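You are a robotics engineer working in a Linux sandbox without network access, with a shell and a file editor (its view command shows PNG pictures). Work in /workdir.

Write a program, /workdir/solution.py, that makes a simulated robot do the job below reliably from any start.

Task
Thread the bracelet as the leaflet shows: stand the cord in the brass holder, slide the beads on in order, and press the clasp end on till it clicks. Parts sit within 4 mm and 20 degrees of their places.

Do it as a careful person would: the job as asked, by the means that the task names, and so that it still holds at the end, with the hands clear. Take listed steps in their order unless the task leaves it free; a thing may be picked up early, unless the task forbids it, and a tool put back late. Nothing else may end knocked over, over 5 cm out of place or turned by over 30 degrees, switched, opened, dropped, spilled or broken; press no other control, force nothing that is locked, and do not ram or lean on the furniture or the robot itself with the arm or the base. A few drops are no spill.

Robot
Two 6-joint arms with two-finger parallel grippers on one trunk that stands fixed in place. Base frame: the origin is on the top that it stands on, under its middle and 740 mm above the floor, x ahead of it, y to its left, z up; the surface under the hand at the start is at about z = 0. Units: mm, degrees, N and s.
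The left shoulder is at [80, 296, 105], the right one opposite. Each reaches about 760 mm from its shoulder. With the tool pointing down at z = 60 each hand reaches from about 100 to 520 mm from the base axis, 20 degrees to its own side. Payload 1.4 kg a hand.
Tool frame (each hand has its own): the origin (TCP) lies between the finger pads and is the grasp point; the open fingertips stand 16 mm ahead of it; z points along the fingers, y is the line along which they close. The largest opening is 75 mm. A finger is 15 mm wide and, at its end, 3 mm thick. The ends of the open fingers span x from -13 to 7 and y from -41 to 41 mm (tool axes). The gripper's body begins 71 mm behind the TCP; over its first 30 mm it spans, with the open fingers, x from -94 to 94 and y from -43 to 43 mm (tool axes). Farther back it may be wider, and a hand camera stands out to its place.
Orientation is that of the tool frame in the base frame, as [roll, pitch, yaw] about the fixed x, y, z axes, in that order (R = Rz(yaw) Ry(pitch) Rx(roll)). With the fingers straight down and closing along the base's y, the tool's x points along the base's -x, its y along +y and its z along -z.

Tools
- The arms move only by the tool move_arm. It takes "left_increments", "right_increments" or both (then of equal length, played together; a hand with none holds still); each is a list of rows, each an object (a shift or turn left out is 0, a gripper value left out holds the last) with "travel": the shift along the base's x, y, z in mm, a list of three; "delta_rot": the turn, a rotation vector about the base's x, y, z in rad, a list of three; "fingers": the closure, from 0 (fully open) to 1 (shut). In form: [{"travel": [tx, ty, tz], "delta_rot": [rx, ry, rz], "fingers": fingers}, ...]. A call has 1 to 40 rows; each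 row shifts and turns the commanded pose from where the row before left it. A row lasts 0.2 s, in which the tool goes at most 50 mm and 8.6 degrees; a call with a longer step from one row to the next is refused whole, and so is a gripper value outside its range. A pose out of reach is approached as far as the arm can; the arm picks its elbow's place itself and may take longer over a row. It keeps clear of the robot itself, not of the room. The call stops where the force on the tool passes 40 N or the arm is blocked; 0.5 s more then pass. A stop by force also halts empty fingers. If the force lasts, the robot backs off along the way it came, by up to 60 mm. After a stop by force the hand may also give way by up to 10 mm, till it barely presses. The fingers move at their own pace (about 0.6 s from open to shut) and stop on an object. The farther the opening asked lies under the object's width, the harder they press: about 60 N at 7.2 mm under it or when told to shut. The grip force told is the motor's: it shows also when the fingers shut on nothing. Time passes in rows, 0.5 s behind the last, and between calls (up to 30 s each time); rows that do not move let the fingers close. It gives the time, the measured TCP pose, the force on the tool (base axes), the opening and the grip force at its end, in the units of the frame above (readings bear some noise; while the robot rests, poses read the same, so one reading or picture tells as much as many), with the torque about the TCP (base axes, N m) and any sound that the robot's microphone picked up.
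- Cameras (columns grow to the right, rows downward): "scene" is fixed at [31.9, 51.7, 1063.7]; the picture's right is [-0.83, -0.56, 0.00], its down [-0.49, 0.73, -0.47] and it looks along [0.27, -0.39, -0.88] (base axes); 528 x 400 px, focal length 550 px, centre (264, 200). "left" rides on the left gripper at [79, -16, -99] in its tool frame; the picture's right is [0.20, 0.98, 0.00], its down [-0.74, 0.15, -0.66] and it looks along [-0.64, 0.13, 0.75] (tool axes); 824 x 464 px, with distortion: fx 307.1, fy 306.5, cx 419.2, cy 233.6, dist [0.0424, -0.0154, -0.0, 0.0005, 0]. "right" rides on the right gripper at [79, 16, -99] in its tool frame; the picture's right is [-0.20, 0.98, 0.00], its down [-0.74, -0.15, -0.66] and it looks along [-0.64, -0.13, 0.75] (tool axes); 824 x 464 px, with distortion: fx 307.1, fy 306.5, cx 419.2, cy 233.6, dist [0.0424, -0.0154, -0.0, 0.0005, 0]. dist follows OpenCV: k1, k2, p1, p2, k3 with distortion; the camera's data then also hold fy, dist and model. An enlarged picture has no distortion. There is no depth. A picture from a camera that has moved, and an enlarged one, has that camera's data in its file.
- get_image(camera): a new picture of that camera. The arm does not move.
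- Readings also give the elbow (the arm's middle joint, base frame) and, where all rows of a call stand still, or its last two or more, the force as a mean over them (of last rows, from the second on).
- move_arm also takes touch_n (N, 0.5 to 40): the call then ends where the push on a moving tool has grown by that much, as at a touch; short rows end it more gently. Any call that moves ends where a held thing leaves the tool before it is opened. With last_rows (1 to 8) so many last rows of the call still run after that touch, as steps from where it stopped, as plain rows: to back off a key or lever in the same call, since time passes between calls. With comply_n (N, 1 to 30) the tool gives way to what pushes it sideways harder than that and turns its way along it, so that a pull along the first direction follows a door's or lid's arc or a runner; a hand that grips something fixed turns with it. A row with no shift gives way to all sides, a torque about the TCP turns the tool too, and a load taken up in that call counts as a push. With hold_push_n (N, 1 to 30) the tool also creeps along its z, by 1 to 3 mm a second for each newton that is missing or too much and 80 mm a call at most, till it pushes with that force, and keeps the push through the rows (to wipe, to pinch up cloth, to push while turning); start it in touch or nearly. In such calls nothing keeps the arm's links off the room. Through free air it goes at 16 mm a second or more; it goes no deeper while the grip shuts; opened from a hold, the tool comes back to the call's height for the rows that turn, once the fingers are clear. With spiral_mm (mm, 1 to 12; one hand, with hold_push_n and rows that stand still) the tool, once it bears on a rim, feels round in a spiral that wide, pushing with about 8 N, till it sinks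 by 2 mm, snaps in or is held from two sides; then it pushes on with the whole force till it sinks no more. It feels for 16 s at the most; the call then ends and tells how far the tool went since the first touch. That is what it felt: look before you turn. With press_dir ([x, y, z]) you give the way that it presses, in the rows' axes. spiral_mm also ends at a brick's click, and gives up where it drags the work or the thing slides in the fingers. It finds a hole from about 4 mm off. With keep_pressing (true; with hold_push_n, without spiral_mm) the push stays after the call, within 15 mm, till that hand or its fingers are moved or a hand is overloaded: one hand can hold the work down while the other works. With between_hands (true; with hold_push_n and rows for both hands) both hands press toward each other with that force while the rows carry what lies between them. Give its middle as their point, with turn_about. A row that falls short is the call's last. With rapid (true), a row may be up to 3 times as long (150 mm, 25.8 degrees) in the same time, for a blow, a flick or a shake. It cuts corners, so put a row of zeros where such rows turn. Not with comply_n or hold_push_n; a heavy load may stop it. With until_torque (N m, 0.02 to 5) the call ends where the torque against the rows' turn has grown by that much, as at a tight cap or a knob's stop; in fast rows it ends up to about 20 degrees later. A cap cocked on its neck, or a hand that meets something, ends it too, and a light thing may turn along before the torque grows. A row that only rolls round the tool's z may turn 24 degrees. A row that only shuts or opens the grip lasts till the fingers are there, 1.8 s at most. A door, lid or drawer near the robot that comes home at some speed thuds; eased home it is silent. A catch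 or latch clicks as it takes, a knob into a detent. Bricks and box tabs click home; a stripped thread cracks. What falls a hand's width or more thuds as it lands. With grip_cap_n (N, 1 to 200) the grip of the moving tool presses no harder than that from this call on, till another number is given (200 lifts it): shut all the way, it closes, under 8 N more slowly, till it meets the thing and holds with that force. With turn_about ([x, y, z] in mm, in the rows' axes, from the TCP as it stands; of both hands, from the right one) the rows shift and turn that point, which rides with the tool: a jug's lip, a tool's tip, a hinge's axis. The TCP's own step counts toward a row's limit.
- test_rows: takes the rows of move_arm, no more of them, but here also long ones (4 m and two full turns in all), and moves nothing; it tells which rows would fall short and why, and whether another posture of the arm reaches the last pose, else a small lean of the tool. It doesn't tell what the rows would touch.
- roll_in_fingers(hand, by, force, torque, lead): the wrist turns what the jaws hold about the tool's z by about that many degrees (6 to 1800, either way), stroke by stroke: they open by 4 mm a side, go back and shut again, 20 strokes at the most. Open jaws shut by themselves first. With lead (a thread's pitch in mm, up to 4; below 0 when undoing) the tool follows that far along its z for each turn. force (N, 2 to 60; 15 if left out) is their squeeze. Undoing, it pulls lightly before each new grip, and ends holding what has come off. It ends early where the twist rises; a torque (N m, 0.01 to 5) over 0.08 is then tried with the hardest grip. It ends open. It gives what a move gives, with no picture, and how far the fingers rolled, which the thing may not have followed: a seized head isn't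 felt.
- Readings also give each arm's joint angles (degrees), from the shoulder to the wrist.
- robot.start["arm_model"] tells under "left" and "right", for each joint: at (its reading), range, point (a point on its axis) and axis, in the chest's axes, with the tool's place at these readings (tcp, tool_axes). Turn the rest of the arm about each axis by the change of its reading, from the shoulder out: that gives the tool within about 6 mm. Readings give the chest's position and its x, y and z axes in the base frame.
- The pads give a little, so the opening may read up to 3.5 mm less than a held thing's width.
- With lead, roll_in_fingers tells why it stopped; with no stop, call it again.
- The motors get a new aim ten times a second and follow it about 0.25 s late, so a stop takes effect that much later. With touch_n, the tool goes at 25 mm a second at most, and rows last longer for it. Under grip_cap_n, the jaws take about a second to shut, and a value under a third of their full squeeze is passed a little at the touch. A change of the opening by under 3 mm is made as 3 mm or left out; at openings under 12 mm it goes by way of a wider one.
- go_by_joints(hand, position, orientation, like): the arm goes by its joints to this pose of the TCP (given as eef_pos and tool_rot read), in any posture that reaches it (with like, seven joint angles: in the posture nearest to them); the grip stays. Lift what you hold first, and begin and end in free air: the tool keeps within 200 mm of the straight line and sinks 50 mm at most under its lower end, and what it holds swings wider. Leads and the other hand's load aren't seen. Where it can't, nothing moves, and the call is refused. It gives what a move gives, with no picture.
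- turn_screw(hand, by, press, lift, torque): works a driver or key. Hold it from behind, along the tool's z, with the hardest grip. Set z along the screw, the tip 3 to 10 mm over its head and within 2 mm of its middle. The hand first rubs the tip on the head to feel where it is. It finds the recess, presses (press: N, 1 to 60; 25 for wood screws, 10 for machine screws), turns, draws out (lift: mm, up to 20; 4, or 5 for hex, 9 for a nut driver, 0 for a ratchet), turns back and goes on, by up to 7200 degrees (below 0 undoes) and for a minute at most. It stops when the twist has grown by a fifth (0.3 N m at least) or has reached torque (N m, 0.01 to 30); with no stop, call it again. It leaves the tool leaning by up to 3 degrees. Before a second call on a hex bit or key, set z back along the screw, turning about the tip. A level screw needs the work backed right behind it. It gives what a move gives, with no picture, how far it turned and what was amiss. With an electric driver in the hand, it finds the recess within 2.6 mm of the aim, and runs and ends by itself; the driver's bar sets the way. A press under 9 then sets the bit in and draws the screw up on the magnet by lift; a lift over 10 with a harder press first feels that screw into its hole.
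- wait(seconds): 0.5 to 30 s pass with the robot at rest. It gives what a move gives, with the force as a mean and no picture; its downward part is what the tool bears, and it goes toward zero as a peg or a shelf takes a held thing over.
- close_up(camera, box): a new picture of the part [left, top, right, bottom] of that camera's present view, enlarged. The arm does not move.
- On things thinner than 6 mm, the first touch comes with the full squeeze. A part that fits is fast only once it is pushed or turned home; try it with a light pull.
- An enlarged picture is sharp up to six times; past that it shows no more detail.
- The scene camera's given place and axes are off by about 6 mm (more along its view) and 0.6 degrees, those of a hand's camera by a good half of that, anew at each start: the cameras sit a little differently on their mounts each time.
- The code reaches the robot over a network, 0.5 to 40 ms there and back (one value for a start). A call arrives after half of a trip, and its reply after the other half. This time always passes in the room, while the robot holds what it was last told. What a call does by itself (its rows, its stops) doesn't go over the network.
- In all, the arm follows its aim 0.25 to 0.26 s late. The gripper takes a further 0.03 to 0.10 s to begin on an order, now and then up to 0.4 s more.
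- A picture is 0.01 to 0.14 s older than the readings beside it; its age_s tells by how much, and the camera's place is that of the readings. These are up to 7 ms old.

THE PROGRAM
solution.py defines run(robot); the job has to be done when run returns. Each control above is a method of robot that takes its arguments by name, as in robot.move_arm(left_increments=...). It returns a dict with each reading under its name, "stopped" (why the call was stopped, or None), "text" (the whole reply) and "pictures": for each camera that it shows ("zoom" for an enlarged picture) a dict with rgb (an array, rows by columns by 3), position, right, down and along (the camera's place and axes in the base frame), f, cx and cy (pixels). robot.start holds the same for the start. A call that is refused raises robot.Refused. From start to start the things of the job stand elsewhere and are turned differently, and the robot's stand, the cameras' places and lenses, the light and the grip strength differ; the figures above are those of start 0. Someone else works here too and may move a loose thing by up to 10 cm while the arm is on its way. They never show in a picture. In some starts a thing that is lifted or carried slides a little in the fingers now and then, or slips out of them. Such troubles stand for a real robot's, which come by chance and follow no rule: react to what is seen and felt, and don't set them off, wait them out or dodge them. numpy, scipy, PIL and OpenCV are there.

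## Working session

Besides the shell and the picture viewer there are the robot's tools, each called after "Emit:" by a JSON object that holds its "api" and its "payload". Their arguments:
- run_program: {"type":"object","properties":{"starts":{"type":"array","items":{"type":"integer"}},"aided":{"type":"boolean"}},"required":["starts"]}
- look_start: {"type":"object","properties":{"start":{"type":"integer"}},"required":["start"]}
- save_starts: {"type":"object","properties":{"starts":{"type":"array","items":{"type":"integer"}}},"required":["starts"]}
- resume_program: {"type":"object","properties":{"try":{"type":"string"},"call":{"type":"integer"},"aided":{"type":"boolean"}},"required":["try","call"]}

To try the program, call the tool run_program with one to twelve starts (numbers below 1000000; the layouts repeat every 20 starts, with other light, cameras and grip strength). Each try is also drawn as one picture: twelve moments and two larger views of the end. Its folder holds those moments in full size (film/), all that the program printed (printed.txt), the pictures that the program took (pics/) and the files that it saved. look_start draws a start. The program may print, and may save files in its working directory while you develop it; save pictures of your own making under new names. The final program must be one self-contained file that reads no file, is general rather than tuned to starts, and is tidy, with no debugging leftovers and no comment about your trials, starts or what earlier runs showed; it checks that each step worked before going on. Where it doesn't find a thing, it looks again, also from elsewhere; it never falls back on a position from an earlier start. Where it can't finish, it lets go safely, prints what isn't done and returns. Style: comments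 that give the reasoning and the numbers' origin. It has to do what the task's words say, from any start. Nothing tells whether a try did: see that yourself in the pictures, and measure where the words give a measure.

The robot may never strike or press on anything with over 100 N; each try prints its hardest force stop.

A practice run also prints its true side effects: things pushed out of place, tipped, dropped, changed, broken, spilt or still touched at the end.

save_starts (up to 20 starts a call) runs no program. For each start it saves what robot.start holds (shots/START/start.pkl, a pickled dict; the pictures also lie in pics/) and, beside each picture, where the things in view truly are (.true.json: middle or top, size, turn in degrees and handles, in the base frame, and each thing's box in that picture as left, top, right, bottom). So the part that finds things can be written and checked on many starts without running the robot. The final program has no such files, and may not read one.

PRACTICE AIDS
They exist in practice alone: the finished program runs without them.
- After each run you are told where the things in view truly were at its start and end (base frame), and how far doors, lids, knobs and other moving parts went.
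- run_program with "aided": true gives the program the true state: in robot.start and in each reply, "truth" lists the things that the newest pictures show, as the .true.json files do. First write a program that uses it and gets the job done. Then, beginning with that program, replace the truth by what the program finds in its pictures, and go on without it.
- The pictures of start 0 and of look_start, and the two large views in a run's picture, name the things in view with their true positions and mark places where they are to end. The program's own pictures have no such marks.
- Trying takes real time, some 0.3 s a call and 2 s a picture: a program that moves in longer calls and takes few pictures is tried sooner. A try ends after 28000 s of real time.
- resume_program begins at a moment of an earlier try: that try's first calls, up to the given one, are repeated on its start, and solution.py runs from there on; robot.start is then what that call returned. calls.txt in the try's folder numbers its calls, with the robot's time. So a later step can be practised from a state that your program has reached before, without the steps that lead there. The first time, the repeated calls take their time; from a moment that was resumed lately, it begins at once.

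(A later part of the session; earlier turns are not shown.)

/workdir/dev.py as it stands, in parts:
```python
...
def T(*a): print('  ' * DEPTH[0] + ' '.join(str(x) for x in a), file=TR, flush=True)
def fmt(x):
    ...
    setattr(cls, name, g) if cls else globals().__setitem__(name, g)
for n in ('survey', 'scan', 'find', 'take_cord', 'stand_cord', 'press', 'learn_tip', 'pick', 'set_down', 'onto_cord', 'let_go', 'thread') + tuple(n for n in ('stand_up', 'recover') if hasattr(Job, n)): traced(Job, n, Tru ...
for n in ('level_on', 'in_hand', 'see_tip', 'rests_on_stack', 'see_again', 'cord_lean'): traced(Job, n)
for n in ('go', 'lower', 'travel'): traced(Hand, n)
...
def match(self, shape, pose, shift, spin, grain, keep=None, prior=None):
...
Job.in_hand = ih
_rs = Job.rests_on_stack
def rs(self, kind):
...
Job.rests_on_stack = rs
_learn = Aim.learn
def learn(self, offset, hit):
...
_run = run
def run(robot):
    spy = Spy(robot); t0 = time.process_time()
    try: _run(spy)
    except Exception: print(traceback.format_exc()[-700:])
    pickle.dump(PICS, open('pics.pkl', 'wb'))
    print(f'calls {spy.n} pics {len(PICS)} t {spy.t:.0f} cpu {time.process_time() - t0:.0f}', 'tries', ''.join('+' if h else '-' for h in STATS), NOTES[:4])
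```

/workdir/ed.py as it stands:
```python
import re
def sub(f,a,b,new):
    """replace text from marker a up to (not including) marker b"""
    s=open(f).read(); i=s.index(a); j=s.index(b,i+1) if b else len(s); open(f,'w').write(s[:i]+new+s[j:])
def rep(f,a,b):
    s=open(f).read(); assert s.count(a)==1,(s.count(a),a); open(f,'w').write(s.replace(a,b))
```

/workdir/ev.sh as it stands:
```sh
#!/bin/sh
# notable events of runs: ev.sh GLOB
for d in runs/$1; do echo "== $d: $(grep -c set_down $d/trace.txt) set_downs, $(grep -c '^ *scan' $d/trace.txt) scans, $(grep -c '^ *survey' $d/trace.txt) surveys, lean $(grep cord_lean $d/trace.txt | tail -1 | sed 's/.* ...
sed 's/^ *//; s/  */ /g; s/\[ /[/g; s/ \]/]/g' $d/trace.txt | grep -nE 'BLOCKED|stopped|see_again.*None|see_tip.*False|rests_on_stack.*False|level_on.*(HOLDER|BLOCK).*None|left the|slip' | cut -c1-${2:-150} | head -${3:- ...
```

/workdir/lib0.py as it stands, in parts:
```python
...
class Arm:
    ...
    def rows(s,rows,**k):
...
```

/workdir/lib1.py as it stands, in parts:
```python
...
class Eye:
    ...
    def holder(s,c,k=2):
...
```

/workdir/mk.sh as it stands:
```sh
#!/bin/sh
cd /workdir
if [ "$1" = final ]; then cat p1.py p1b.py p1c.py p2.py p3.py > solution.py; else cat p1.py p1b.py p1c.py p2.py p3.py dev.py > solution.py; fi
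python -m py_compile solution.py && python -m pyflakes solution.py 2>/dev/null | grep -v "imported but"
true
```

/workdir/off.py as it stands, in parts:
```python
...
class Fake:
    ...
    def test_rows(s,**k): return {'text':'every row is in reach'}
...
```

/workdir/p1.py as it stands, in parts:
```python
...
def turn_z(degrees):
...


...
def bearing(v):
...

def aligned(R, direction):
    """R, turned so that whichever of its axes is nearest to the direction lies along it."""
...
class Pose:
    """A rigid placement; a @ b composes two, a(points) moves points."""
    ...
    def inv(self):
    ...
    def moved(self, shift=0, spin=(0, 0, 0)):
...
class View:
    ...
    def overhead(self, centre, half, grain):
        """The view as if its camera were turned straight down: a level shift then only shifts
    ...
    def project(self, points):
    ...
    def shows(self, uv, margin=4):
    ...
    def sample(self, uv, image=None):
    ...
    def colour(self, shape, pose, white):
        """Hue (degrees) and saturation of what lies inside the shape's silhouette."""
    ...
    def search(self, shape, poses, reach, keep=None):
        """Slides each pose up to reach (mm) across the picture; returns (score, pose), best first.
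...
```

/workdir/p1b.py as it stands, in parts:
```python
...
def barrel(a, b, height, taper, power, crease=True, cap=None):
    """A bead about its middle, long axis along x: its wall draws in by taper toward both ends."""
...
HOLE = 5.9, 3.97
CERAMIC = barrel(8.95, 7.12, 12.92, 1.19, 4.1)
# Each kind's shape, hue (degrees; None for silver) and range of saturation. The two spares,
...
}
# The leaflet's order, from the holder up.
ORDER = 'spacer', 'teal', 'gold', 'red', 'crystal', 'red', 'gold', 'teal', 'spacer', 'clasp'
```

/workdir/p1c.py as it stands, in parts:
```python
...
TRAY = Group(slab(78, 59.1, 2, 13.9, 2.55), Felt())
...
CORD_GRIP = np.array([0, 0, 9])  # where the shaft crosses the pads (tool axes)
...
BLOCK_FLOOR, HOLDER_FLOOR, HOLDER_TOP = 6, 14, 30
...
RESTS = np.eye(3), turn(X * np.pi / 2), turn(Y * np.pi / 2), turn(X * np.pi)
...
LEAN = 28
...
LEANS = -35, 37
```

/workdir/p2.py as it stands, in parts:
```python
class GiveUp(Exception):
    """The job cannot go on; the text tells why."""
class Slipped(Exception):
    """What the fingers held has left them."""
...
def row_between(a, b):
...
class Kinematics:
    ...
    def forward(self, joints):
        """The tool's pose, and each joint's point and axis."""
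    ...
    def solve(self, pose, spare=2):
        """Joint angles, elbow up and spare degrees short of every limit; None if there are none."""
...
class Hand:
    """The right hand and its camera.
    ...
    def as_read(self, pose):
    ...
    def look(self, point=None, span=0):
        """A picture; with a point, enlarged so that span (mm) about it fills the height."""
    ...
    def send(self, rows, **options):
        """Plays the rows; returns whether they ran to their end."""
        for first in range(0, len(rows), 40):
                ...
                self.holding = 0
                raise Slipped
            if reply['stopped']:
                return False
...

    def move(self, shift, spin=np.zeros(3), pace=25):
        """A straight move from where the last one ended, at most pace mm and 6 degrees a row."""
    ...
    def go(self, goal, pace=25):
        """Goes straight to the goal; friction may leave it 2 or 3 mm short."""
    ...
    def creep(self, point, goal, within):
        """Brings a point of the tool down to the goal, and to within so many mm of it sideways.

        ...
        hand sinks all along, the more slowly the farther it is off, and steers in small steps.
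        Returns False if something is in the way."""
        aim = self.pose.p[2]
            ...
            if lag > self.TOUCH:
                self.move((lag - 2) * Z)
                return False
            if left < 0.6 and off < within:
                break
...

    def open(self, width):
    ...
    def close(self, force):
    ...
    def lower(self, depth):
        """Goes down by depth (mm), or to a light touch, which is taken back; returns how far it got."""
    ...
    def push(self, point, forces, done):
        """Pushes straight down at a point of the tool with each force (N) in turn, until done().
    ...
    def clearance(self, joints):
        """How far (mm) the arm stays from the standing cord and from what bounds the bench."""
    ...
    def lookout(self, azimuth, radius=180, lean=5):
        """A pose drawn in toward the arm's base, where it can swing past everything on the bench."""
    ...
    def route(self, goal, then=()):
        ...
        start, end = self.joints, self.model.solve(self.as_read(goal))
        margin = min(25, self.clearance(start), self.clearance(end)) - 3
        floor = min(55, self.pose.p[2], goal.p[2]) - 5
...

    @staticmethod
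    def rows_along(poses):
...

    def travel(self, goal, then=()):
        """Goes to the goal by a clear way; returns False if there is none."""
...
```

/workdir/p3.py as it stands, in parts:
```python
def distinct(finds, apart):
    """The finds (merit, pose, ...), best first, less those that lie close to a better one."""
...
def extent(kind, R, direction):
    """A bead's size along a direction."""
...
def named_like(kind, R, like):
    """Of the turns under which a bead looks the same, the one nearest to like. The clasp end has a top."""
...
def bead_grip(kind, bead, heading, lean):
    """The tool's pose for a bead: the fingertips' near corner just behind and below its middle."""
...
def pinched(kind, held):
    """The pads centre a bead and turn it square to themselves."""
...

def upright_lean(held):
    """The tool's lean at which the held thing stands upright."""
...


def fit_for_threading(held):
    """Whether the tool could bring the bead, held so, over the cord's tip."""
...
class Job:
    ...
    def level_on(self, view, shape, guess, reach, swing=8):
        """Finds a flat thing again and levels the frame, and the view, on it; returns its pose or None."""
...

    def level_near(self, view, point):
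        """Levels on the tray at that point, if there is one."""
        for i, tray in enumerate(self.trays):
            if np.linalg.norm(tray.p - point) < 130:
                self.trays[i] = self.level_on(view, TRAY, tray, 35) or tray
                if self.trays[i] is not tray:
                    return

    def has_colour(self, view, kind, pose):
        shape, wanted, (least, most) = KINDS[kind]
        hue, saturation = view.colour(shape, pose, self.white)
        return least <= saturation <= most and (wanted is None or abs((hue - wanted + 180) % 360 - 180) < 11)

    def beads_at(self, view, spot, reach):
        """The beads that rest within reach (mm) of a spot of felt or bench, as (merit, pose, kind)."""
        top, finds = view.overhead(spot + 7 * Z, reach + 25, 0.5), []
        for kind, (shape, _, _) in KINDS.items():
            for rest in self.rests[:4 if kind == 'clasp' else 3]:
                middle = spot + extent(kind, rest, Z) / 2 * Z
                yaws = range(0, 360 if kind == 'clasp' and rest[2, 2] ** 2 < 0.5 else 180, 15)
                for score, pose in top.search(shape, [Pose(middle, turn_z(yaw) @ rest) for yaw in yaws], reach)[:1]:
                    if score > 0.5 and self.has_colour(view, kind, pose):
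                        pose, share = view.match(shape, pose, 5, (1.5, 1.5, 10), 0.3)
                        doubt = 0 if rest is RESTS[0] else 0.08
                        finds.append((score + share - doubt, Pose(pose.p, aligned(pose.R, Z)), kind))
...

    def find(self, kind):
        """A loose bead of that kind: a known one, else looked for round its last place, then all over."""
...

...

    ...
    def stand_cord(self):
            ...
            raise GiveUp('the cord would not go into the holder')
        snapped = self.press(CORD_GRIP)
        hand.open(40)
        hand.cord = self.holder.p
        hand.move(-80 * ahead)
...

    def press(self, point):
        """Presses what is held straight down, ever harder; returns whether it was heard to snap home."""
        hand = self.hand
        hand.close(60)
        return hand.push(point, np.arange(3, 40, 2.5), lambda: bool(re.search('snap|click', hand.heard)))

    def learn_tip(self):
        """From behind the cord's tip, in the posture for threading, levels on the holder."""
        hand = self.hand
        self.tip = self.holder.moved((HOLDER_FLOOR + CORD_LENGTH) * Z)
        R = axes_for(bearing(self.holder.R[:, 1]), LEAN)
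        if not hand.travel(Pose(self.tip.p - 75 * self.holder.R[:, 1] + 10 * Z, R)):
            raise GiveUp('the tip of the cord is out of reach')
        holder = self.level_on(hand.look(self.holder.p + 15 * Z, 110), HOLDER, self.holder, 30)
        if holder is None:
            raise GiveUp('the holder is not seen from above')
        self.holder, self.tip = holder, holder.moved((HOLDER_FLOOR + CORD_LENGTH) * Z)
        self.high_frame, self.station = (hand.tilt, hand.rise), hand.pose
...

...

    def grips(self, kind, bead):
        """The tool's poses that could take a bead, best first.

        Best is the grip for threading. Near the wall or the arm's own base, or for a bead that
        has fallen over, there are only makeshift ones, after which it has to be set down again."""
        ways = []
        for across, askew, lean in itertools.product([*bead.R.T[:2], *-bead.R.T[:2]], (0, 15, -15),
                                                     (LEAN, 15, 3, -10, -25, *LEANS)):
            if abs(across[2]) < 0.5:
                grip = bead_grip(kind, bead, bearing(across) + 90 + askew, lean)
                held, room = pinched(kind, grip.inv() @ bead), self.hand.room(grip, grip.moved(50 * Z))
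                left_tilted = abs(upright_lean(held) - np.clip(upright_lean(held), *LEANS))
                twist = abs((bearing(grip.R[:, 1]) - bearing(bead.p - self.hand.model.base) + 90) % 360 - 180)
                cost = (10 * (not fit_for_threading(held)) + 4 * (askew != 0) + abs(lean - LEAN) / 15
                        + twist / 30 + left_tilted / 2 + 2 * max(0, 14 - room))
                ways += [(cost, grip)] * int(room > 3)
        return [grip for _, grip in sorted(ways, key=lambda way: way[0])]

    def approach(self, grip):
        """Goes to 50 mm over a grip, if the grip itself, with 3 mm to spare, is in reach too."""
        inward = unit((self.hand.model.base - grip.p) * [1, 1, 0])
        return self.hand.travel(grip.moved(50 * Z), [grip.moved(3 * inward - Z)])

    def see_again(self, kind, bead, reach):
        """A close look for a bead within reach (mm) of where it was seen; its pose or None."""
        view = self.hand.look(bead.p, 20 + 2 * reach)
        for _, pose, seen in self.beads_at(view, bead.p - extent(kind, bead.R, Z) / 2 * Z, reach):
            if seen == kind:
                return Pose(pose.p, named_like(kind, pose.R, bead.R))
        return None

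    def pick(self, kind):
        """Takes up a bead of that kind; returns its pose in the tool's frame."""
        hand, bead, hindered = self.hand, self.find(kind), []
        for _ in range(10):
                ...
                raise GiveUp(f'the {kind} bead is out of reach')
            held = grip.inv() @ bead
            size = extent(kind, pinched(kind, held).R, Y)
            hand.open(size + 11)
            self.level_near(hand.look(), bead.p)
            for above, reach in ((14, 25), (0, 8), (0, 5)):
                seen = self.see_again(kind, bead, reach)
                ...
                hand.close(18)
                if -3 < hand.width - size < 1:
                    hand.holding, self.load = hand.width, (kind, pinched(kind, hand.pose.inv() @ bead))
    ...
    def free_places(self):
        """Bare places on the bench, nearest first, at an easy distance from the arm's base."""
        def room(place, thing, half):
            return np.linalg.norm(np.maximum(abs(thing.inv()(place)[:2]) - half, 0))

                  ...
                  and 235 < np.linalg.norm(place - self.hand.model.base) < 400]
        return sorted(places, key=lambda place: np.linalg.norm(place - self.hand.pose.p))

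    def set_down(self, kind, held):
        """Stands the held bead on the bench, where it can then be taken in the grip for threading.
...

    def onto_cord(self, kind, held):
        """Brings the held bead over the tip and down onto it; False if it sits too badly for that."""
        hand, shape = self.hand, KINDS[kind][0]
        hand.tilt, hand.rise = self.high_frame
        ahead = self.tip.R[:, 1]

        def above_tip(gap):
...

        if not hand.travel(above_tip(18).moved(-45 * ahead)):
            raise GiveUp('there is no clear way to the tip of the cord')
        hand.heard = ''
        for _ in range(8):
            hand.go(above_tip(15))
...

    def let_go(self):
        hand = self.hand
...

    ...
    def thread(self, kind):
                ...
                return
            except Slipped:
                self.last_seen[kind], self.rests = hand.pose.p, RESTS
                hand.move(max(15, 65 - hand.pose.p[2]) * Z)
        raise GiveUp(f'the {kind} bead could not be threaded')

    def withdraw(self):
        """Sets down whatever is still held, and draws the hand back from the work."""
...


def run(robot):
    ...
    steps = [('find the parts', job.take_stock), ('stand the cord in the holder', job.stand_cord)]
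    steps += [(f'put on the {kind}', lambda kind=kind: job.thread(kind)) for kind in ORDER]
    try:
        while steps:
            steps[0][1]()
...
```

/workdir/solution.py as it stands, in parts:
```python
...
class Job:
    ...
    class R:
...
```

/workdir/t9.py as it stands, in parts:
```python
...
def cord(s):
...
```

View /workdir/my/a.png

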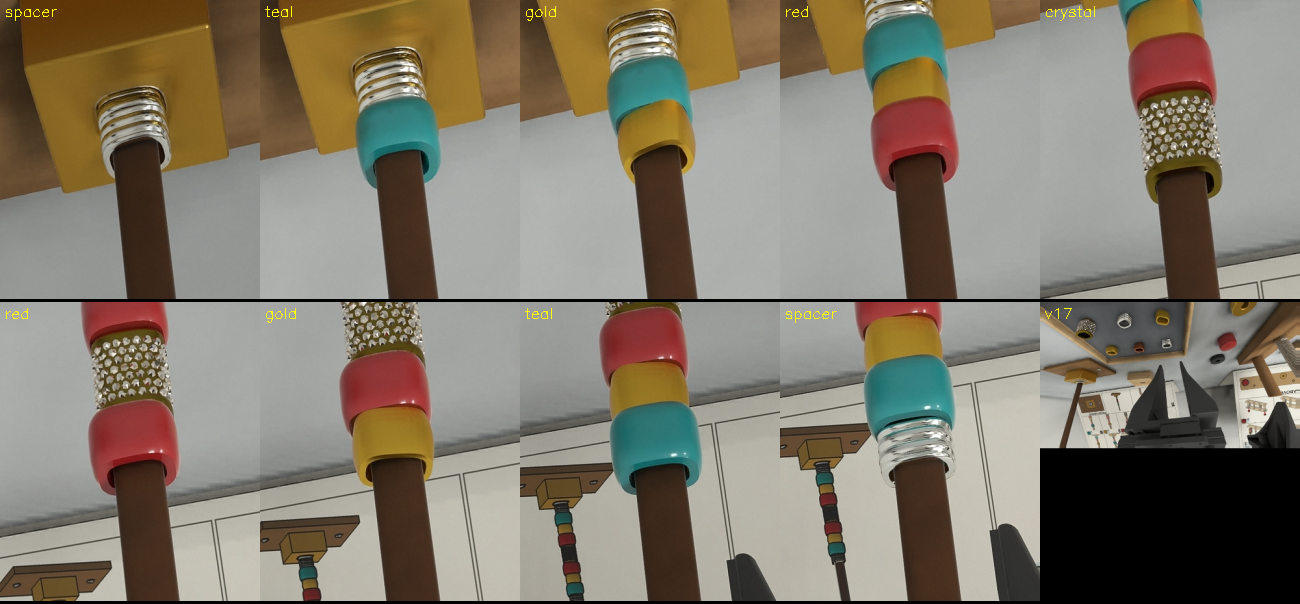

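```bash
cd /workdir && cp p3.py my/p3_v2.py && cp p2.py my/p2_v2.py && python - <<'E'
from ed import *
# --- kinds: spares known as obstacles
sub('p1b.py','CERAMIC = barrel','# The leaflet','''CERAMIC, METAL = barrel(8.95, 7.12, 12.92, 1.19, 4.1), barrel(8.02, 6.1, 10.9, 0.8, 2.2)
# Each kind's shape, hue (degrees; None for silver) and range of saturation. The blue and the
# copper bead are spares, which the fingers only have to miss.
KINDS = {
    'spacer': (barrel(7.47, 5.55, 8.93, 0.4, 8.7, crease=False), None, (0, 0.2)),
    'teal': (CERAMIC, 181, (0.35, 1)),
    'red': (CERAMIC, 359, (0.35, 1)),
    'blue': (CERAMIC, 231, (0.35, 1)),
    'gold': (METAL, 41, (0.52, 1)),
    'copper': (METAL, 19, (0.52, 1)),
    'crystal': (barrel(7.6, 5.67, 19.9, 0.38, 29), 40, (0.14, 0.5)),
    'clasp': (barrel(7.47, 5.52, 16.0, 0.53, 30, crease=False, cap=3.27), None, (0, 0.2)),
}
''')
# --- route: fall back on a narrower margin
sub('p2.py','        margin = min(25, self.clearance(start)','    @staticmethod','''        wanted = min(25, self.clearance(start), self.clearance(end)) - 3
        floor = min(55, self.pose.p[2], goal.p[2]) - 5
        first, last = (self.model.solve(self.as_read(self.lookout(joints[0]))) for joints in (start, end))
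        for margin, via in itertools.product((wanted, min(wanted, 10)), ([], [last], [first], [first, last])):
            stops = [start, *via, end]
            # Steps of 3.5 degrees at the shoulder and 6 at the wrist stay within a row's limits.
            path = [start] + [joints for a, b in zip(stops, stops[1:]) for joints in np.linspace(
                a, b, int(max(abs(b - a)[:3].max() / 3.5, abs(b - a)[3:].max() / 6)) + 2)[1:]]
            poses = [self.model.forward(joints)[0] for joints in path]
            if min(pose.p[2] for pose in poses) + self.rise < floor or min(map(self.clearance, path)) < margin:
                continue
            # Only the robot knows whether the hand would meet its own body.
            probe = poses[:-1:len(poses) // 25 + 2] + [poses[-1]] + [self.as_read(pose) for pose in then]
            verdict = self.robot.test_rows(right_increments=[row_between(*ab) for ab in zip(probe, probe[1:])])
            if 'every row is in reach' in verdict['text']:
                return self.rows_along(poses)
            short = re.search(r'row (\\d+)', verdict['text'])
            if short and int(short[1]) >= len(probe) - 1 - len(then):
                return None
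        return None

''')
rep('p2.py','''                self.move((lag - 2) * Z)
                return False
            if left''','''                self.move((lag - 2) * Z)
                return left < 4
            if left''')
rep('p2.py','Returns False if something is in the way."""','Returns False if something stops it more than 4 mm short."""')
rep('p2.py','                raise Slipped\n','                raise Slipped(\'the part slipped from the fingers\')\n')
# --- levelling carries the noted beads along
sub('p3.py','    def level_near(','    def has_colour','''    def level_near(self, view, point):
        """Levels on the tray at that point, if there is one. What was noted in it moves along
        with its new pose; returns that move."""
        for i in np.argsort([np.linalg.norm(tray.p - point) for tray in self.trays]):
            tray = self.trays[i]
            seen = self.level_on(view, TRAY, tray, 45) if np.linalg.norm(tray.p - point) < 130 else None
            if seen is not None:
                self.trays[i], move = seen, seen @ tray.inv()
                self.beads = [(merit, move @ pose if np.linalg.norm(pose.p - tray.p) < 95 else pose, kind)
                              for merit, pose, kind in self.beads]
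                return move
        return Pose()

    def ground(self, points, beads=()):
        """The height of what is known to be under each point: bench, tray, holder, block or bead."""
        things = [(tray, half, top) for tray in self.trays for half, top in (((78, 59), 14), ((71, 52), 4))]
        things += [(self.holder, (55, 35), 8), (self.holder, (20, 17), HOLDER_TOP), (self.block, (30, 30), 22)]
        things += [(Pose(pose.p, turn_z(bearing(pose.R[:, 0]))), (10, 8.5), 2 * pose.p[2]) for _, pose, _ in beads]
        heights = np.zeros(np.shape(points)[:-1])
        for thing, half, top in things:
            heights = np.where((abs(thing.inv()(points)[..., :2]) < half).all(-1), top, heights)
        return heights

''')
sub('p3.py','    def has_colour(','    def find(','''    def kind_of(self, view, shape, pose):
        """The kind of bead that has this shape and the colour seen inside it, or None."""
        hue, saturation = view.colour(shape, pose, self.white)
        for kind, (its_shape, its_hue, (least, most)) in KINDS.items():
            if its_shape is shape and least <= saturation <= most and (
                    its_hue is None or abs((hue - its_hue + 180) % 360 - 180) < 11):
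                return kind
        return None

    def beads_at(self, view, spot, reach, least=1.35):
        """The beads that rest within reach (mm) of a spot of felt or bench, as (merit, pose, kind)."""
        top, finds = view.overhead(spot + 7 * Z, reach + 25, 0.5), []
        for shape in dict.fromkeys(shape for shape, _, _ in KINDS.values()):
            has_top = shape is KINDS['clasp'][0]
            for rest in self.rests[:3 + has_top]:
                middle = spot + abs(rest[2]) @ shape.half * Z
                yaws = range(0, 360 if has_top and rest[2, 2] ** 2 < 0.5 else 180, 15)
                for score, pose in top.search(shape, [Pose(middle, turn_z(yaw) @ rest) for yaw in yaws], reach)[:1]:
                    kind = score > least - 0.85 and self.kind_of(view, shape, pose)
                    if kind:
                        pose, share = view.match(shape, pose, 5, (1.5, 1.5, 10), 0.3)
                        doubt = 0 if rest is RESTS[0] else 0.08
                        finds.append((score + share - doubt, Pose(pose.p, aligned(pose.R, Z)), kind))
        return [find for find in distinct(finds, 12) if find[0] > least]

    def scan(self, point):
        """Looks over the 170 mm round a point from above, and notes the beads there."""
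        hand = self.hand
        azimuth, distance = bearing(point - hand.model.base), np.hypot(*(point - hand.model.base)[:2])

        def awkwardness(radius, lean):
            # The camera is 90 mm behind the fingers and 250 over the beads; its view is free
            # of the fingers about 21 degrees off the tool's axis.
            off_axis = np.degrees(np.arctan2(distance - radius + 90, 250)) - lean
            return abs(off_axis - 21) + abs(radius + 30 - distance) / 10

        hand.open(75)
        stands = sorted(itertools.product((140, 180, 220, 260), (-5, 0, 5, 10, 15)), key=lambda s: awkwardness(*s))
        lookouts = (hand.lookout(azimuth, *stand) for stand in stands)
        if not any(hand.room(lookout) > 15 and hand.travel(lookout) for lookout in lookouts):
            return
        view = hand.look(point, 170)
        self.level_near(view, point)
        tiles = [point + (x, y, 3) for x, y in itertools.product(range(-72, 73, 36), repeat=2)]
        finds = [find for tile in tiles if view.shows(view.project(tile)) for find in self.beads_at(view, tile, 21)]
        # What is seen on the cord, or in line with it, is no loose bead.
        finds = [find for find in finds if find[1].p[2] < 25 and np.hypot(*(find[1].p - self.holder.p)[:2]) > 25]
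        self.beads = distinct(finds + [(0, *bead[1:]) for bead in self.beads], 14)

''')
# --- pressing with retries
rep('p3.py','''        snapped = self.press(CORD_GRIP)
        hand.open(40)
        hand.cord''','''        snapped = self.press(CORD_GRIP)
        hand.cord''')
sub('p3.py','    def press(','    def learn_tip','''    def press(self, point):
        """Presses what stands between the fingers straight down, ever harder, and lets go of it.

        Returns whether it was heard to snap home. It does so only if it is square to its seat;
        if not, it settles while it is let go, and is gripped and pressed anew."""
        hand, start = self.hand, self.hand.pose
        for _ in range(4):
            hand.close(60)
            snapped = hand.push(point, np.arange(3, 40, 2.5), lambda: bool(re.search('snap|click', hand.heard)))
            hand.open(36)
            if snapped:
                return True
            hand.go(start.moved(6 * Z))
            hand.creep(point, start(point), 1)
        return False

''')
# --- grips: keep off neighbours and walls
sub('p3.py','    def grips(','    def approach','''    def grips(self, kind, bead):
        """The tool's poses that could take a bead, best first.

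        Best is the grip for threading. Near the wall, the arm's own base or another bead, or for
        one that has fallen over, there are only makeshift ones, and it has to be set down again."""
        ways = []
        for across, askew, lean in itertools.product([*bead.R.T[:2], *-bead.R.T[:2]], (0, 15, -15),
                                                     (LEAN, 15, 3, -10, -25, *LEANS)):
            if abs(across[2]) < 0.5:
                grip = bead_grip(kind, bead, bearing(across) + 90 + askew, lean)
                held, room = pinched(kind, grip.inv() @ bead), self.hand.room(grip, grip.moved(50 * Z))
                left_tilted = abs(upright_lean(held) - np.clip(upright_lean(held), *LEANS))
                twist = abs((bearing(grip.R[:, 1]) - bearing(bead.p - self.hand.model.base) + 90) % 360 - 180)
                fingers = grip(finger_ends(opening_for(kind, held)))
                crowded = np.mean(self.ground(fingers, self.beads) > np.maximum(fingers[:, 2], bead.p[2]))
                cost = (10 * (not fit_for_threading(held)) + 4 * (askew != 0) + abs(lean - LEAN) / 15
                        + twist / 30 + left_tilted / 2 + 2 * max(0, 14 - room) + 200 * crowded)
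                ways += [(cost, grip)] * int(room > 3)
        return [grip for _, grip in sorted(ways, key=lambda way: way[0])]

''')
rep('p3.py','def upright_lean(','''def opening_for(kind, held):
    """The fingers' opening to come down round a bead: 5 mm to spare on each side."""
    return extent(kind, aligned(held.R, Y), Y) + 10


def finger_ends(opening):
    """Points (tool axes) on the last 12 mm of the open fingers."""
    return [(x, side * (opening / 2 + out), z) for x in (-5, 1, 7) for side in (-1, 1) for out in (0, 3) for z in (4, 16)]


def upright_lean(''')
sub('p3.py','    def see_again(','    def pick(','''    def see_again(self, kind, bead, reach):
        """A close look for a bead within reach (mm) of where it was seen; its pose or None."""
        view, spot = self.hand.look(bead.p, 20 + 2 * reach), bead.p - extent(kind, bead.R, Z) / 2 * Z
        # Known to be there, it may be fainter than a new find. Its depth may be some mm off.
        finds = [find for rise in (0, -4, 4) for find in self.beads_at(view, spot + rise * Z, reach, 1.1)]
        for _, pose, seen in distinct(finds, 12):
            if seen == kind:
                return Pose(pose.p, named_like(kind, pose.R, bead.R))
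        return None

''')
rep('p3.py','''            held = grip.inv() @ bead
            size = extent(kind, pinched(kind, held).R, Y)
            hand.open(size + 11)
            self.level_near(hand.look(), bead.p)
''','''            held = grip.inv() @ bead
            opening = opening_for(kind, held)
            hand.open(opening)
            bead = self.level_near(hand.look(), bead.p) @ bead
''')
rep('p3.py','if -3 < hand.width - size < 1:','if 9 < opening - hand.width < 13:')
rep('p3.py','                hand.open(size + 11)\n','                hand.open(opening)\n')
sub('p3.py','        def room(place, thing, half):','        return sorted(places','''        patch = np.array(list(itertools.product(range(-35, 36, 7), range(-35, 36, 7), [0])))
        places = [self.holder((right, behind, 0)) for right in range(-220, 221, 20) for behind in range(-200, 61, 20)]
        places = [place for place in places if 235 < np.linalg.norm(place - self.hand.model.base) < 400
                  and not self.ground(place + patch, self.beads).any()]
''')
rep('p3.py','''        if not hand.travel(above_tip(18).moved(-45 * ahead)):
            raise GiveUp('there is no clear way to the tip of the cord')
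        hand.heard = \'\'
''','''        self.to_station()
        hand.heard = \'\'
''')
rep('p3.py','''        hand.tilt, hand.rise = self.high_frame
        ahead = self.tip.R[:, 1]
''','''        ahead = self.tip.R[:, 1]
''')
rep('p3.py','    def onto_cord(','''    def to_station(self):
        """Goes behind the cord's tip, and takes up the frame that was levelled there."""
        self.hand.tilt, self.hand.rise = self.high_frame
        if not self.hand.travel(self.station):
            raise GiveUp('there is no clear way to the tip of the cord')

    def onto_cord(''')
sub('p3.py','    def let_go(','    def withdraw','''    def back_off(self):
        """Opens the fingers and draws them back from round the cord."""
        self.hand.open(36)
        self.hand.move(-50 * self.tip.R[:, 1])
        self.hand.go(self.station)

    def bare_down_to(self):
        """Seen from the station: the height down to which the brown shaft of the cord is bare."""
        heights = np.arange(self.tip.p[2] - 2, HOLDER_TOP, -0.5)
        axis = self.holder.p + (self.tip.p - self.holder.p) * heights[:, None] / self.tip.p[2]
        view = self.hand.look(axis.mean(0), 200)
        colours = np.log(view.sample(view.project(axis - 2.9 * self.tip.R[:, 1])[None])[0] + 10)
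        # From 152 to 192 mm it stays bare to the end.
        shaft = np.median(colours[abs(heights - 172) < 20], 0)
        covered = gaussian_filter1d(np.linalg.norm(colours - shaft, axis=1), 2) > 0.45
        return heights[covered.argmax()]

    def is_on(self, kind):
        if kind == 'clasp':
            return self.bare_down_to() > self.tip.p[2] - 8
        return self.bare_down_to() > self.stack + KINDS[kind][0].half[2]

    def thread(self, kind):
        """Slides a bead of that kind onto the cord; one that is lost on the way is sought and taken again."""
        hand = self.hand
        for _ in range(10):
            try:
                held = self.pick(kind)
                if not (fit_for_threading(held) and self.onto_cord(kind, held)):
                    self.set_down(*self.load)
                    continue
                # The clasp end stays on the tip; a bead is led down a little, and slides on by itself.
                hand.lower(0 if kind == 'clasp' else 25)
            except Slipped:
                self.rests = RESTS
            place = hand.pose.p
            if np.linalg.norm(place - self.tip.p) < 60:
                self.back_off()
                if self.is_on(kind):
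                    self.stack += 2 * KINDS[kind][0].half[2]
                    return
            self.last_seen[kind], self.rests = place, RESTS
            hand.move(max(0, 65 - hand.pose.p[2]) * Z)
        raise GiveUp(f'the {kind} bead could not be threaded')

    def close_clasp(self):
        """Grips the clasp end, which has settled on the tip with its middle level with it, and presses it home."""
        hand = self.hand
        grip = bead_grip('clasp', self.tip, bearing(self.tip.R[:, 1]), LEAN)
        middle = grip.inv()(self.tip.p)
        hand.go(grip.moved(8 * Z), pace=12)
        hand.creep(middle, self.tip.p, 1)
        snapped = self.press(middle)
        self.back_off()
        if not (snapped and self.is_on('clasp')):
            raise GiveUp('the clasp end did not click on')

''')
rep('p3.py','''            except Slipped:
                self.rests = RESTS
''','''            except Slipped:
                pass
''')
rep('p3.py',"for kind in ORDER]\n","for kind in ORDER]\n    steps += [('press the clasp end home', job.close_clasp)]\n")
# dev
rep('dev.py',"'onto_cord', 'let_go', 'thread')","'onto_cord', 'close_clasp', 'thread')")
rep('dev.py',"'see_tip', 'rests_on_stack', 'see_again'","'see_tip', 'bare_down_to', 'is_on', 'see_again'")
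sub('dev.py','_rs = Job.rests_on_stack','_learn =','''_bd = Job.bare_down_to
def bd(self):
    r = _bd(self); PICS[-1].update(stack=self.stack, top=r, holder=(self.holder.p, self.holder.R), tip=(self.tip.p, self.tip.R)); T('stack', self.stack); return r
Job.bare_down_to = bd
_ba = Job.beads_at
def ba(self, view, spot, reach, least=1.35):
    r = _ba(self, view, spot, reach, least); PICS[view.n].update(white=self.white, pose=(view.pose.p, view.pose.R)); PICS[view.n].setdefault('spots', []).append((spot, reach))
    if least > 1.3:
        for m, p, k in r:
            if len(self.rests) > 1: T('found', view.n, k, f'{m:.2f}', fmt(p))
    return r
Job.beads_at = ba
DROPS = 0
if DROPS:
    _ts = Job.to_station; _send = Hand.send; ARM = [False]; RNG = []; LEFT = [0]
    def ts(self):
        ARM[0] = LEFT[0] > 0
        try: _ts(self)
        finally: ARM[0] = False
    def send(self, rows, **k):
        if ARM[0] and self.holding:
            ARM[0] = False; LEFT[0] -= 1; cut = RNG[0].integers(1, len(rows) - 3); self.holding = 0
            _send(self, rows[:cut] + [dict(r, fingers=0.6) for r in rows[cut:cut + 2]] + [{}] * 5); T('DROP at', self.pose.p); _send(self, [{'fingers': 1}]); raise Slipped
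        return _send(self, rows, **k)
    Job.to_station = ts; Hand.send = send
    _th = Job.thread
    def th(self, kind):
        LEFT[0] = 1
        try: _th(self, kind); print(kind, 'ok', self.hand.robot.n)
        except GiveUp as e:
            print(kind, 'FAILED', e); self.withdraw()
        self.rests = RESTS[:1]
    Job.thread = th
''')
rep('dev.py',"    try: _run(spy)\n","""    if DROPS:
        RNG.append(np.random.default_rng(int(abs(sum(robot.start['right_eef_pos']) * 10))))
        globals()['ORDER'] = [str(k) for k in RNG[0].permutation(['spacer', 'teal', 'gold', 'red', 'crystal'])[:DROPS - 1]] + ['clasp']
    try: _run(spy)
""")
E
./mk.sh; python - <<'E'
from off import *
h=Hand(Fake(3))
for r in (120,140,180,220,260):
    print(r,[None if (j:=h.model.solve(h.lookout(0,r,l),-50)) is None else int(j[3]) for l in (-15,-5,0,5,10,15)])
E
```

```text
120 [97, 92, 90, 87, 85, 83]
140 [96, 91, 88, 85, 83, 80]
180 [96, 89, 86, 83, 79, 76]
220 [97, 89, 85, 81, 77, 73]
260 [100, 90, 86, 81, 76, 71]
```

Emit:
{"api": "run_program", "payload": {"starts": [36,39,32,21], "aided": true}}

```text
start 36: the program ran to its end; ended at 717 s after 672 calls; force stops 0; side effects: none; picture: runs/021_start36/film.png
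truly, at the start (base frame, mm): silver ribbed spacer middle [230.0, 124.0, 9.0], turned -64.0 degrees; teal ceramic bead middle [323.0, -344.0, 11.0], turned -87.0 degrees; gold barrel bead middle [186.0, 111.0, 10.0], turned -93.0 degrees; red ceramic bead middle [367.0, -333.0, 11.0], turned -58.0 degrees; crystal barrel middle [212.0, 26.0, 14.0], turned -60.0 degrees; red ceramic bead middle [301.0, -259.0, 11.0], turned -79.0 degrees; gold barrel bead middle [256.0, 40.0, 10.0], turned -72.0 degrees; teal ceramic bead middle [356.0, -290.0, 11.0], turned -95.0 degrees; silver ribbed spacer middle [199.0, 69.0, 9.0], turned -56.0 degrees; brown bracelet cord middle [356.0, 22.0, 104.0], turned -75.0 degrees; silver clasp end middle [346.0, -248.0, 12.0], turned -76.0 degrees; oak spacer tube middle [325.0, 275.0, 60.0], turned -90.0 degrees; ceramic bead tray middle [334.0, -296.0, 7.0], turned -76.0 degrees; blue ceramic bead middle [312.0, -301.0, 11.0], turned -83.0 degrees; spring comb middle [267.0, 275.0, 60.0], turned -90.0 degrees; black ratchet disc middle [332.0, 202.0, 5.0], turned -90.0 degrees
truly, at the end (base frame, mm): silver ribbed spacer middle [277.0, -100.0, 140.0], turned -94.0 degrees; teal ceramic bead middle [276.0, -99.0, 129.0], turned -87.0 degrees; gold barrel bead middle [278.0, -100.0, 60.0], turned -89.0 degrees; red ceramic bead middle [277.0, -100.0, 72.0], turned -100.0 degrees; crystal barrel middle [276.0, -100.0, 89.0], turned -94.0 degrees; red ceramic bead middle [277.0, -100.0, 105.0], turned -97.0 degrees; gold barrel bead middle [277.0, -99.0, 117.0], turned -102.0 degrees; teal ceramic bead middle [278.0, -100.0, 48.0], turned -87.0 degrees; silver ribbed spacer middle [278.0, -100.0, 38.0], turned -100.0 degrees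; brown bracelet cord middle [277.0, -100.0, 112.0], turned -90.0 degrees; silver clasp end middle [277.0, -100.0, 207.0], turned -89.0 degrees; oak spacer tube middle [325.0, 275.0, 60.0], turned -90.0 degrees; spring comb middle [267.0, 275.0, 60.0], turned -90.0 degrees; black ratchet disc middle [332.0, 202.0, 5.0], turned -90.0 degrees; oak parts rack middle [267.0, 275.0, 18.0], turned -90.0 degrees; red roller knob middle [267.0, 202.0, 10.0], turned -90.0 degrees
The bracelet is threaded and its clasp end has clicked.
calls 672 pics 95 t 717 cpu 40 tries ++++++++--++ []

start 39: the program ran to its end; ended at 633 s after 635 calls; force stops 0; side effects: none; picture: runs/021_start39/film.png
truly, at the start (base frame, mm): silver ribbed spacer middle [193.0, 32.0, 9.0], turned -67.0 degrees; teal ceramic bead middle [250.0, -408.0, 11.0], turned -66.0 degrees; gold barrel bead middle [148.0, 21.0, 10.0], turned -96.0 degrees; red ceramic bead middle [288.0, -382.0, 11.0], turned -37.0 degrees; crystal barrel middle [169.0, -64.0, 14.0], turned -63.0 degrees; red ceramic bead middle [199.0, -336.0, 11.0], turned -58.0 degrees; gold barrel bead middle [213.0, -53.0, 10.0], turned -75.0 degrees; teal ceramic bead middle [262.0, -346.0, 11.0], turned -74.0 degrees; silver ribbed spacer middle [158.0, -21.0, 9.0], turned -59.0 degrees; brown bracelet cord middle [351.0, -11.0, 104.0], turned -64.0 degrees; silver clasp end middle [237.0, -310.0, 12.0], turned -55.0 degrees; oak spacer tube middle [375.0, 225.0, 60.0], turned -90.0 degrees; spring comb middle [317.0, 225.0, 60.0], turned -90.0 degrees; oak parts rack middle [317.0, 225.0, 18.0], turned -90.0 degrees; warp roller middle [259.0, 225.0, 72.0], turned -90.0 degrees; plain loom side middle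 [382.0, 430.0, 6.0], turned -90.0 degrees
truly, at the end (base frame, mm): silver ribbed spacer middle [328.0, -149.0, 140.0], turned -95.0 degrees; teal ceramic bead middle [327.0, -150.0, 48.0], turned -97.0 degrees; gold barrel bead middle [326.0, -151.0, 117.0], turned -91.0 degrees; red ceramic bead middle [327.0, -151.0, 105.0], turned -78.0 degrees; crystal barrel middle [327.0, -150.0, 89.0], turned -89.0 degrees; red ceramic bead middle [327.0, -150.0, 72.0], turned -88.0 degrees; gold barrel bead middle [327.0, -149.0, 60.0], turned -84.0 degrees; teal ceramic bead middle [327.0, -149.0, 129.0], turned -92.0 degrees; silver ribbed spacer middle [328.0, -150.0, 38.0], turned -95.0 degrees; brown bracelet cord middle [327.0, -150.0, 112.0], turned -90.0 degrees; silver clasp end middle [327.0, -150.0, 207.0], turned -89.0 degrees; oak spacer tube middle [375.0, 225.0, 60.0], turned -90.0 degrees; spring comb middle [317.0, 225.0, 60.0], turned -90.0 degrees; oak parts rack middle [317.0, 225.0, 18.0], turned -90.0 degrees; warp roller middle [259.0, 225.0, 72.0], turned -90.0 degrees; plain loom side middle [382.0, 430.0, 6.0], turned -90.0 degrees
The bracelet is threaded and its clasp end has clicked.
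calls 635 pics 96 t 633 cpu 31 tries ++++++++-++ []

start 32: the program ran to its end; ended at 813 s after 818 calls; force stops 0; side effects: none; picture: runs/021_start32/film.png
truly, at the start (base frame, mm): silver ribbed spacer middle [229.0, 75.0, 9.0], turned -50.0 degrees; gold barrel bead middle [189.0, 51.0, 10.0], turned -79.0 degrees; red ceramic bead middle [297.0, -248.0, 11.0], turned -69.0 degrees; crystal barrel middle [235.0, -24.0, 14.0], turned -46.0 degrees; gold barrel bead middle [274.0, -1.0, 10.0], turned -58.0 degrees; teal ceramic bead middle [294.0, -204.0, 11.0], turned -106.0 degrees; silver ribbed spacer middle [212.0, 13.0, 9.0], turned -42.0 degrees; brown bracelet cord middle [388.0, 75.0, 104.0], turned -90.0 degrees; silver clasp end middle [292.0, -160.0, 12.0], turned -87.0 degrees; oak spacer tube middle [425.0, 275.0, 60.0], turned -90.0 degrees; spring comb middle [367.0, 275.0, 60.0], turned -90.0 degrees; warp roller middle [309.0, 275.0, 72.0], turned -90.0 degrees; oak parts rack middle [367.0, 275.0, 18.0], turned -90.0 degrees; red roller knob middle [367.0, 202.0, 10.0], turned -90.0 degrees; black ratchet disc middle [432.0, 202.0, 5.0], turned -90.0 degrees; brass thumb nut middle [305.0, 202.0, 6.0], turned -90.0 degrees
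truly, at the end (base frame, mm): silver ribbed spacer middle [377.0, -99.0, 140.0], turned -90.0 degrees; teal ceramic bead middle [376.0, -101.0, 48.0], turned -92.0 degrees; gold barrel bead middle [376.0, -100.0, 60.0], turned -93.0 degrees; red ceramic bead middle [377.0, -100.0, 72.0], turned -88.0 degrees; crystal barrel middle [377.0, -99.0, 89.0], turned -87.0 degrees; red ceramic bead middle [377.0, -101.0, 105.0], turned -90.0 degrees; gold barrel bead middle [378.0, -100.0, 117.0], turned -89.0 degrees; teal ceramic bead middle [377.0, -99.0, 129.0], turned -90.0 degrees; silver ribbed spacer middle [377.0, -100.0, 38.0], turned 81.0 degrees; brown bracelet cord middle [377.0, -100.0, 112.0], turned -90.0 degrees; silver clasp end middle [377.0, -100.0, 207.0], turned -91.0 degrees; oak spacer tube middle [425.0, 275.0, 60.0], turned -90.0 degrees; spring comb middle [367.0, 275.0, 60.0], turned -90.0 degrees; warp roller middle [309.0, 275.0, 72.0], turned -90.0 degrees; oak parts rack middle [367.0, 275.0, 18.0], turned -90.0 degrees; red roller knob middle [367.0, 202.0, 10.0], turned -90.0 degrees
The bracelet is threaded and its clasp end has clicked.
calls 818 pics 112 t 813 cpu 42 tries -++++++++---++ []

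start 21: the program ran to its end; ended at 817 s after 986 calls; force stops 0; side effects: none; picture: runs/021_start21/film.png
truly, at the start (base frame, mm): gold barrel bead middle [218.0, 16.0, 10.0], turned -124.0 degrees; crystal barrel middle [197.0, -69.0, 14.0], turned -91.0 degrees; red ceramic bead middle [168.0, -251.0, 11.0], turned -58.0 degrees; gold barrel bead middle [241.0, -80.0, 10.0], turned -103.0 degrees; silver ribbed spacer middle [207.0, -27.0, 9.0], turned -87.0 degrees; brown bracelet cord middle [453.0, -25.0, 104.0], turned -99.0 degrees; silver clasp end middle [206.0, -225.0, 12.0], turned -55.0 degrees; oak spacer tube middle [425.0, 175.0, 60.0], turned -90.0 degrees; spring comb middle [367.0, 175.0, 60.0], turned -90.0 degrees; plain loom side middle [432.0, 380.0, 6.0], turned -90.0 degrees; bolted loom side middle [317.0, 380.0, 61.0], turned -90.0 degrees; warp roller middle [309.0, 175.0, 72.0], turned -90.0 degrees; oak parts rack middle [367.0, 175.0, 18.0], turned -90.0 degrees; ceramic bead tray middle [212.0, -274.0, 7.0], turned -55.0 degrees; red roller knob middle [367.0, 102.0, 10.0], turned -90.0 degrees; black ratchet disc middle [432.0, 102.0, 5.0], turned -90.0 degrees
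truly, at the end (base frame, mm): silver ribbed spacer middle [378.0, -200.0, 140.0], turned -90.0 degrees; teal ceramic bead middle [377.0, -200.0, 48.0], turned -104.0 degrees; gold barrel bead middle [376.0, -201.0, 117.0], turned 83.0 degrees; red ceramic bead middle [376.0, -199.0, 72.0], turned -91.0 degrees; crystal barrel middle [376.0, -200.0, 89.0], turned -86.0 degrees; red ceramic bead middle [376.0, -200.0, 105.0], turned -86.0 degrees; gold barrel bead middle [376.0, -200.0, 60.0], turned -91.0 degrees; teal ceramic bead middle [378.0, -200.0, 129.0], turned -83.0 degrees; silver ribbed spacer middle [378.0, -200.0, 38.0], turned -84.0 degrees; brown bracelet cord middle [377.0, -200.0, 112.0], turned -89.0 degrees; silver clasp end middle [377.0, -200.0, 207.0], turned -89.0 degrees; oak spacer tube middle [425.0, 175.0, 60.0], turned -90.0 degrees; spring comb middle [367.0, 175.0, 60.0], turned -90.0 degrees; plain loom side middle [432.0, 380.0, 6.0], turned -90.0 degrees; bolted loom side middle [317.0, 380.0, 61.0], turned -90.0 degrees; warp roller middle [309.0, 175.0, 72.0], turned -90.0 degrees
The bracelet is threaded and its clasp end has clicked.
calls 986 pics 124 t 817 cpu 42 tries +-+++++++-++ []
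```

```bash
cd /workdir; sed -i 's/rests_on_stack.\*False/is_on.*False/' ev.sh; ./ev.sh '021*' 130; for r in runs/021*; do grep -A1 'bare_down_to' $r/trace.txt | grep -o '= [0-9.]*$\|stack [0-9.]*' | tr -d '=\n' | sed 's/stack/ s/g'; echo; done; sed -i 's/^DROPS = 0/DROPS = 4/' dev.py; ./mk.sh
```

```text
== runs/021_start21: 5 set_downs, 3 scans, 1 surveys, lean 23
955:see_again(spacer,<[268.7 10.7 9.2] y82 t0.0>,8) = None
== runs/021_start32: 2 set_downs, 2 scans, 1 surveys, lean 29
142:creep [6.1 2.3 -14.7] -> [-0.1 0.3 -10.9] in 9 BLOCKED
== runs/021_start36: 0 set_downs, 5 scans, 1 surveys, lean 17
== runs/021_start39: 1 set_downs, 2 scans, 1 surveys, lean 15
 42.29 s 34 58.76 s 42.93 69.24 s 55.85 80.62 s 66.75 101.72 s 79.67 114.69 s 99.57 124.98 s 112.49 137.24 s 123.39 145.72 s 136.31 207.78 s 145.24 207.78 s 161.24
 40.97 s 34 55.55 s 42.93 66.83 s 55.85 207.75 s 66.75 99.51 s 79.67 207.71 s 99.57 123.11 s 112.49 136.46 s 123.39 201.39 s 136.31 207.82 s 145.24 207.82 s 161.24
 204.25 s 34 204.88 s 42.93 204.13 s 55.85 208.74 s 66.75 205.00 s 79.67 203.50 s 99.57 203.55 s 112.49 203.38 s 123.39 203.35 s 136.31 202.29 s 145.24 204.29 s 161.24
 42.53 s 34 57.70 s 42.93 67.79 s 55.85 80.83 s 66.75 100.80 s 79.67 113.62 s 99.57 125.31 s 112.49 137.09 s 123.39 145.37 s 136.31 207.27 s 145.24 207.27 s 161.24
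```

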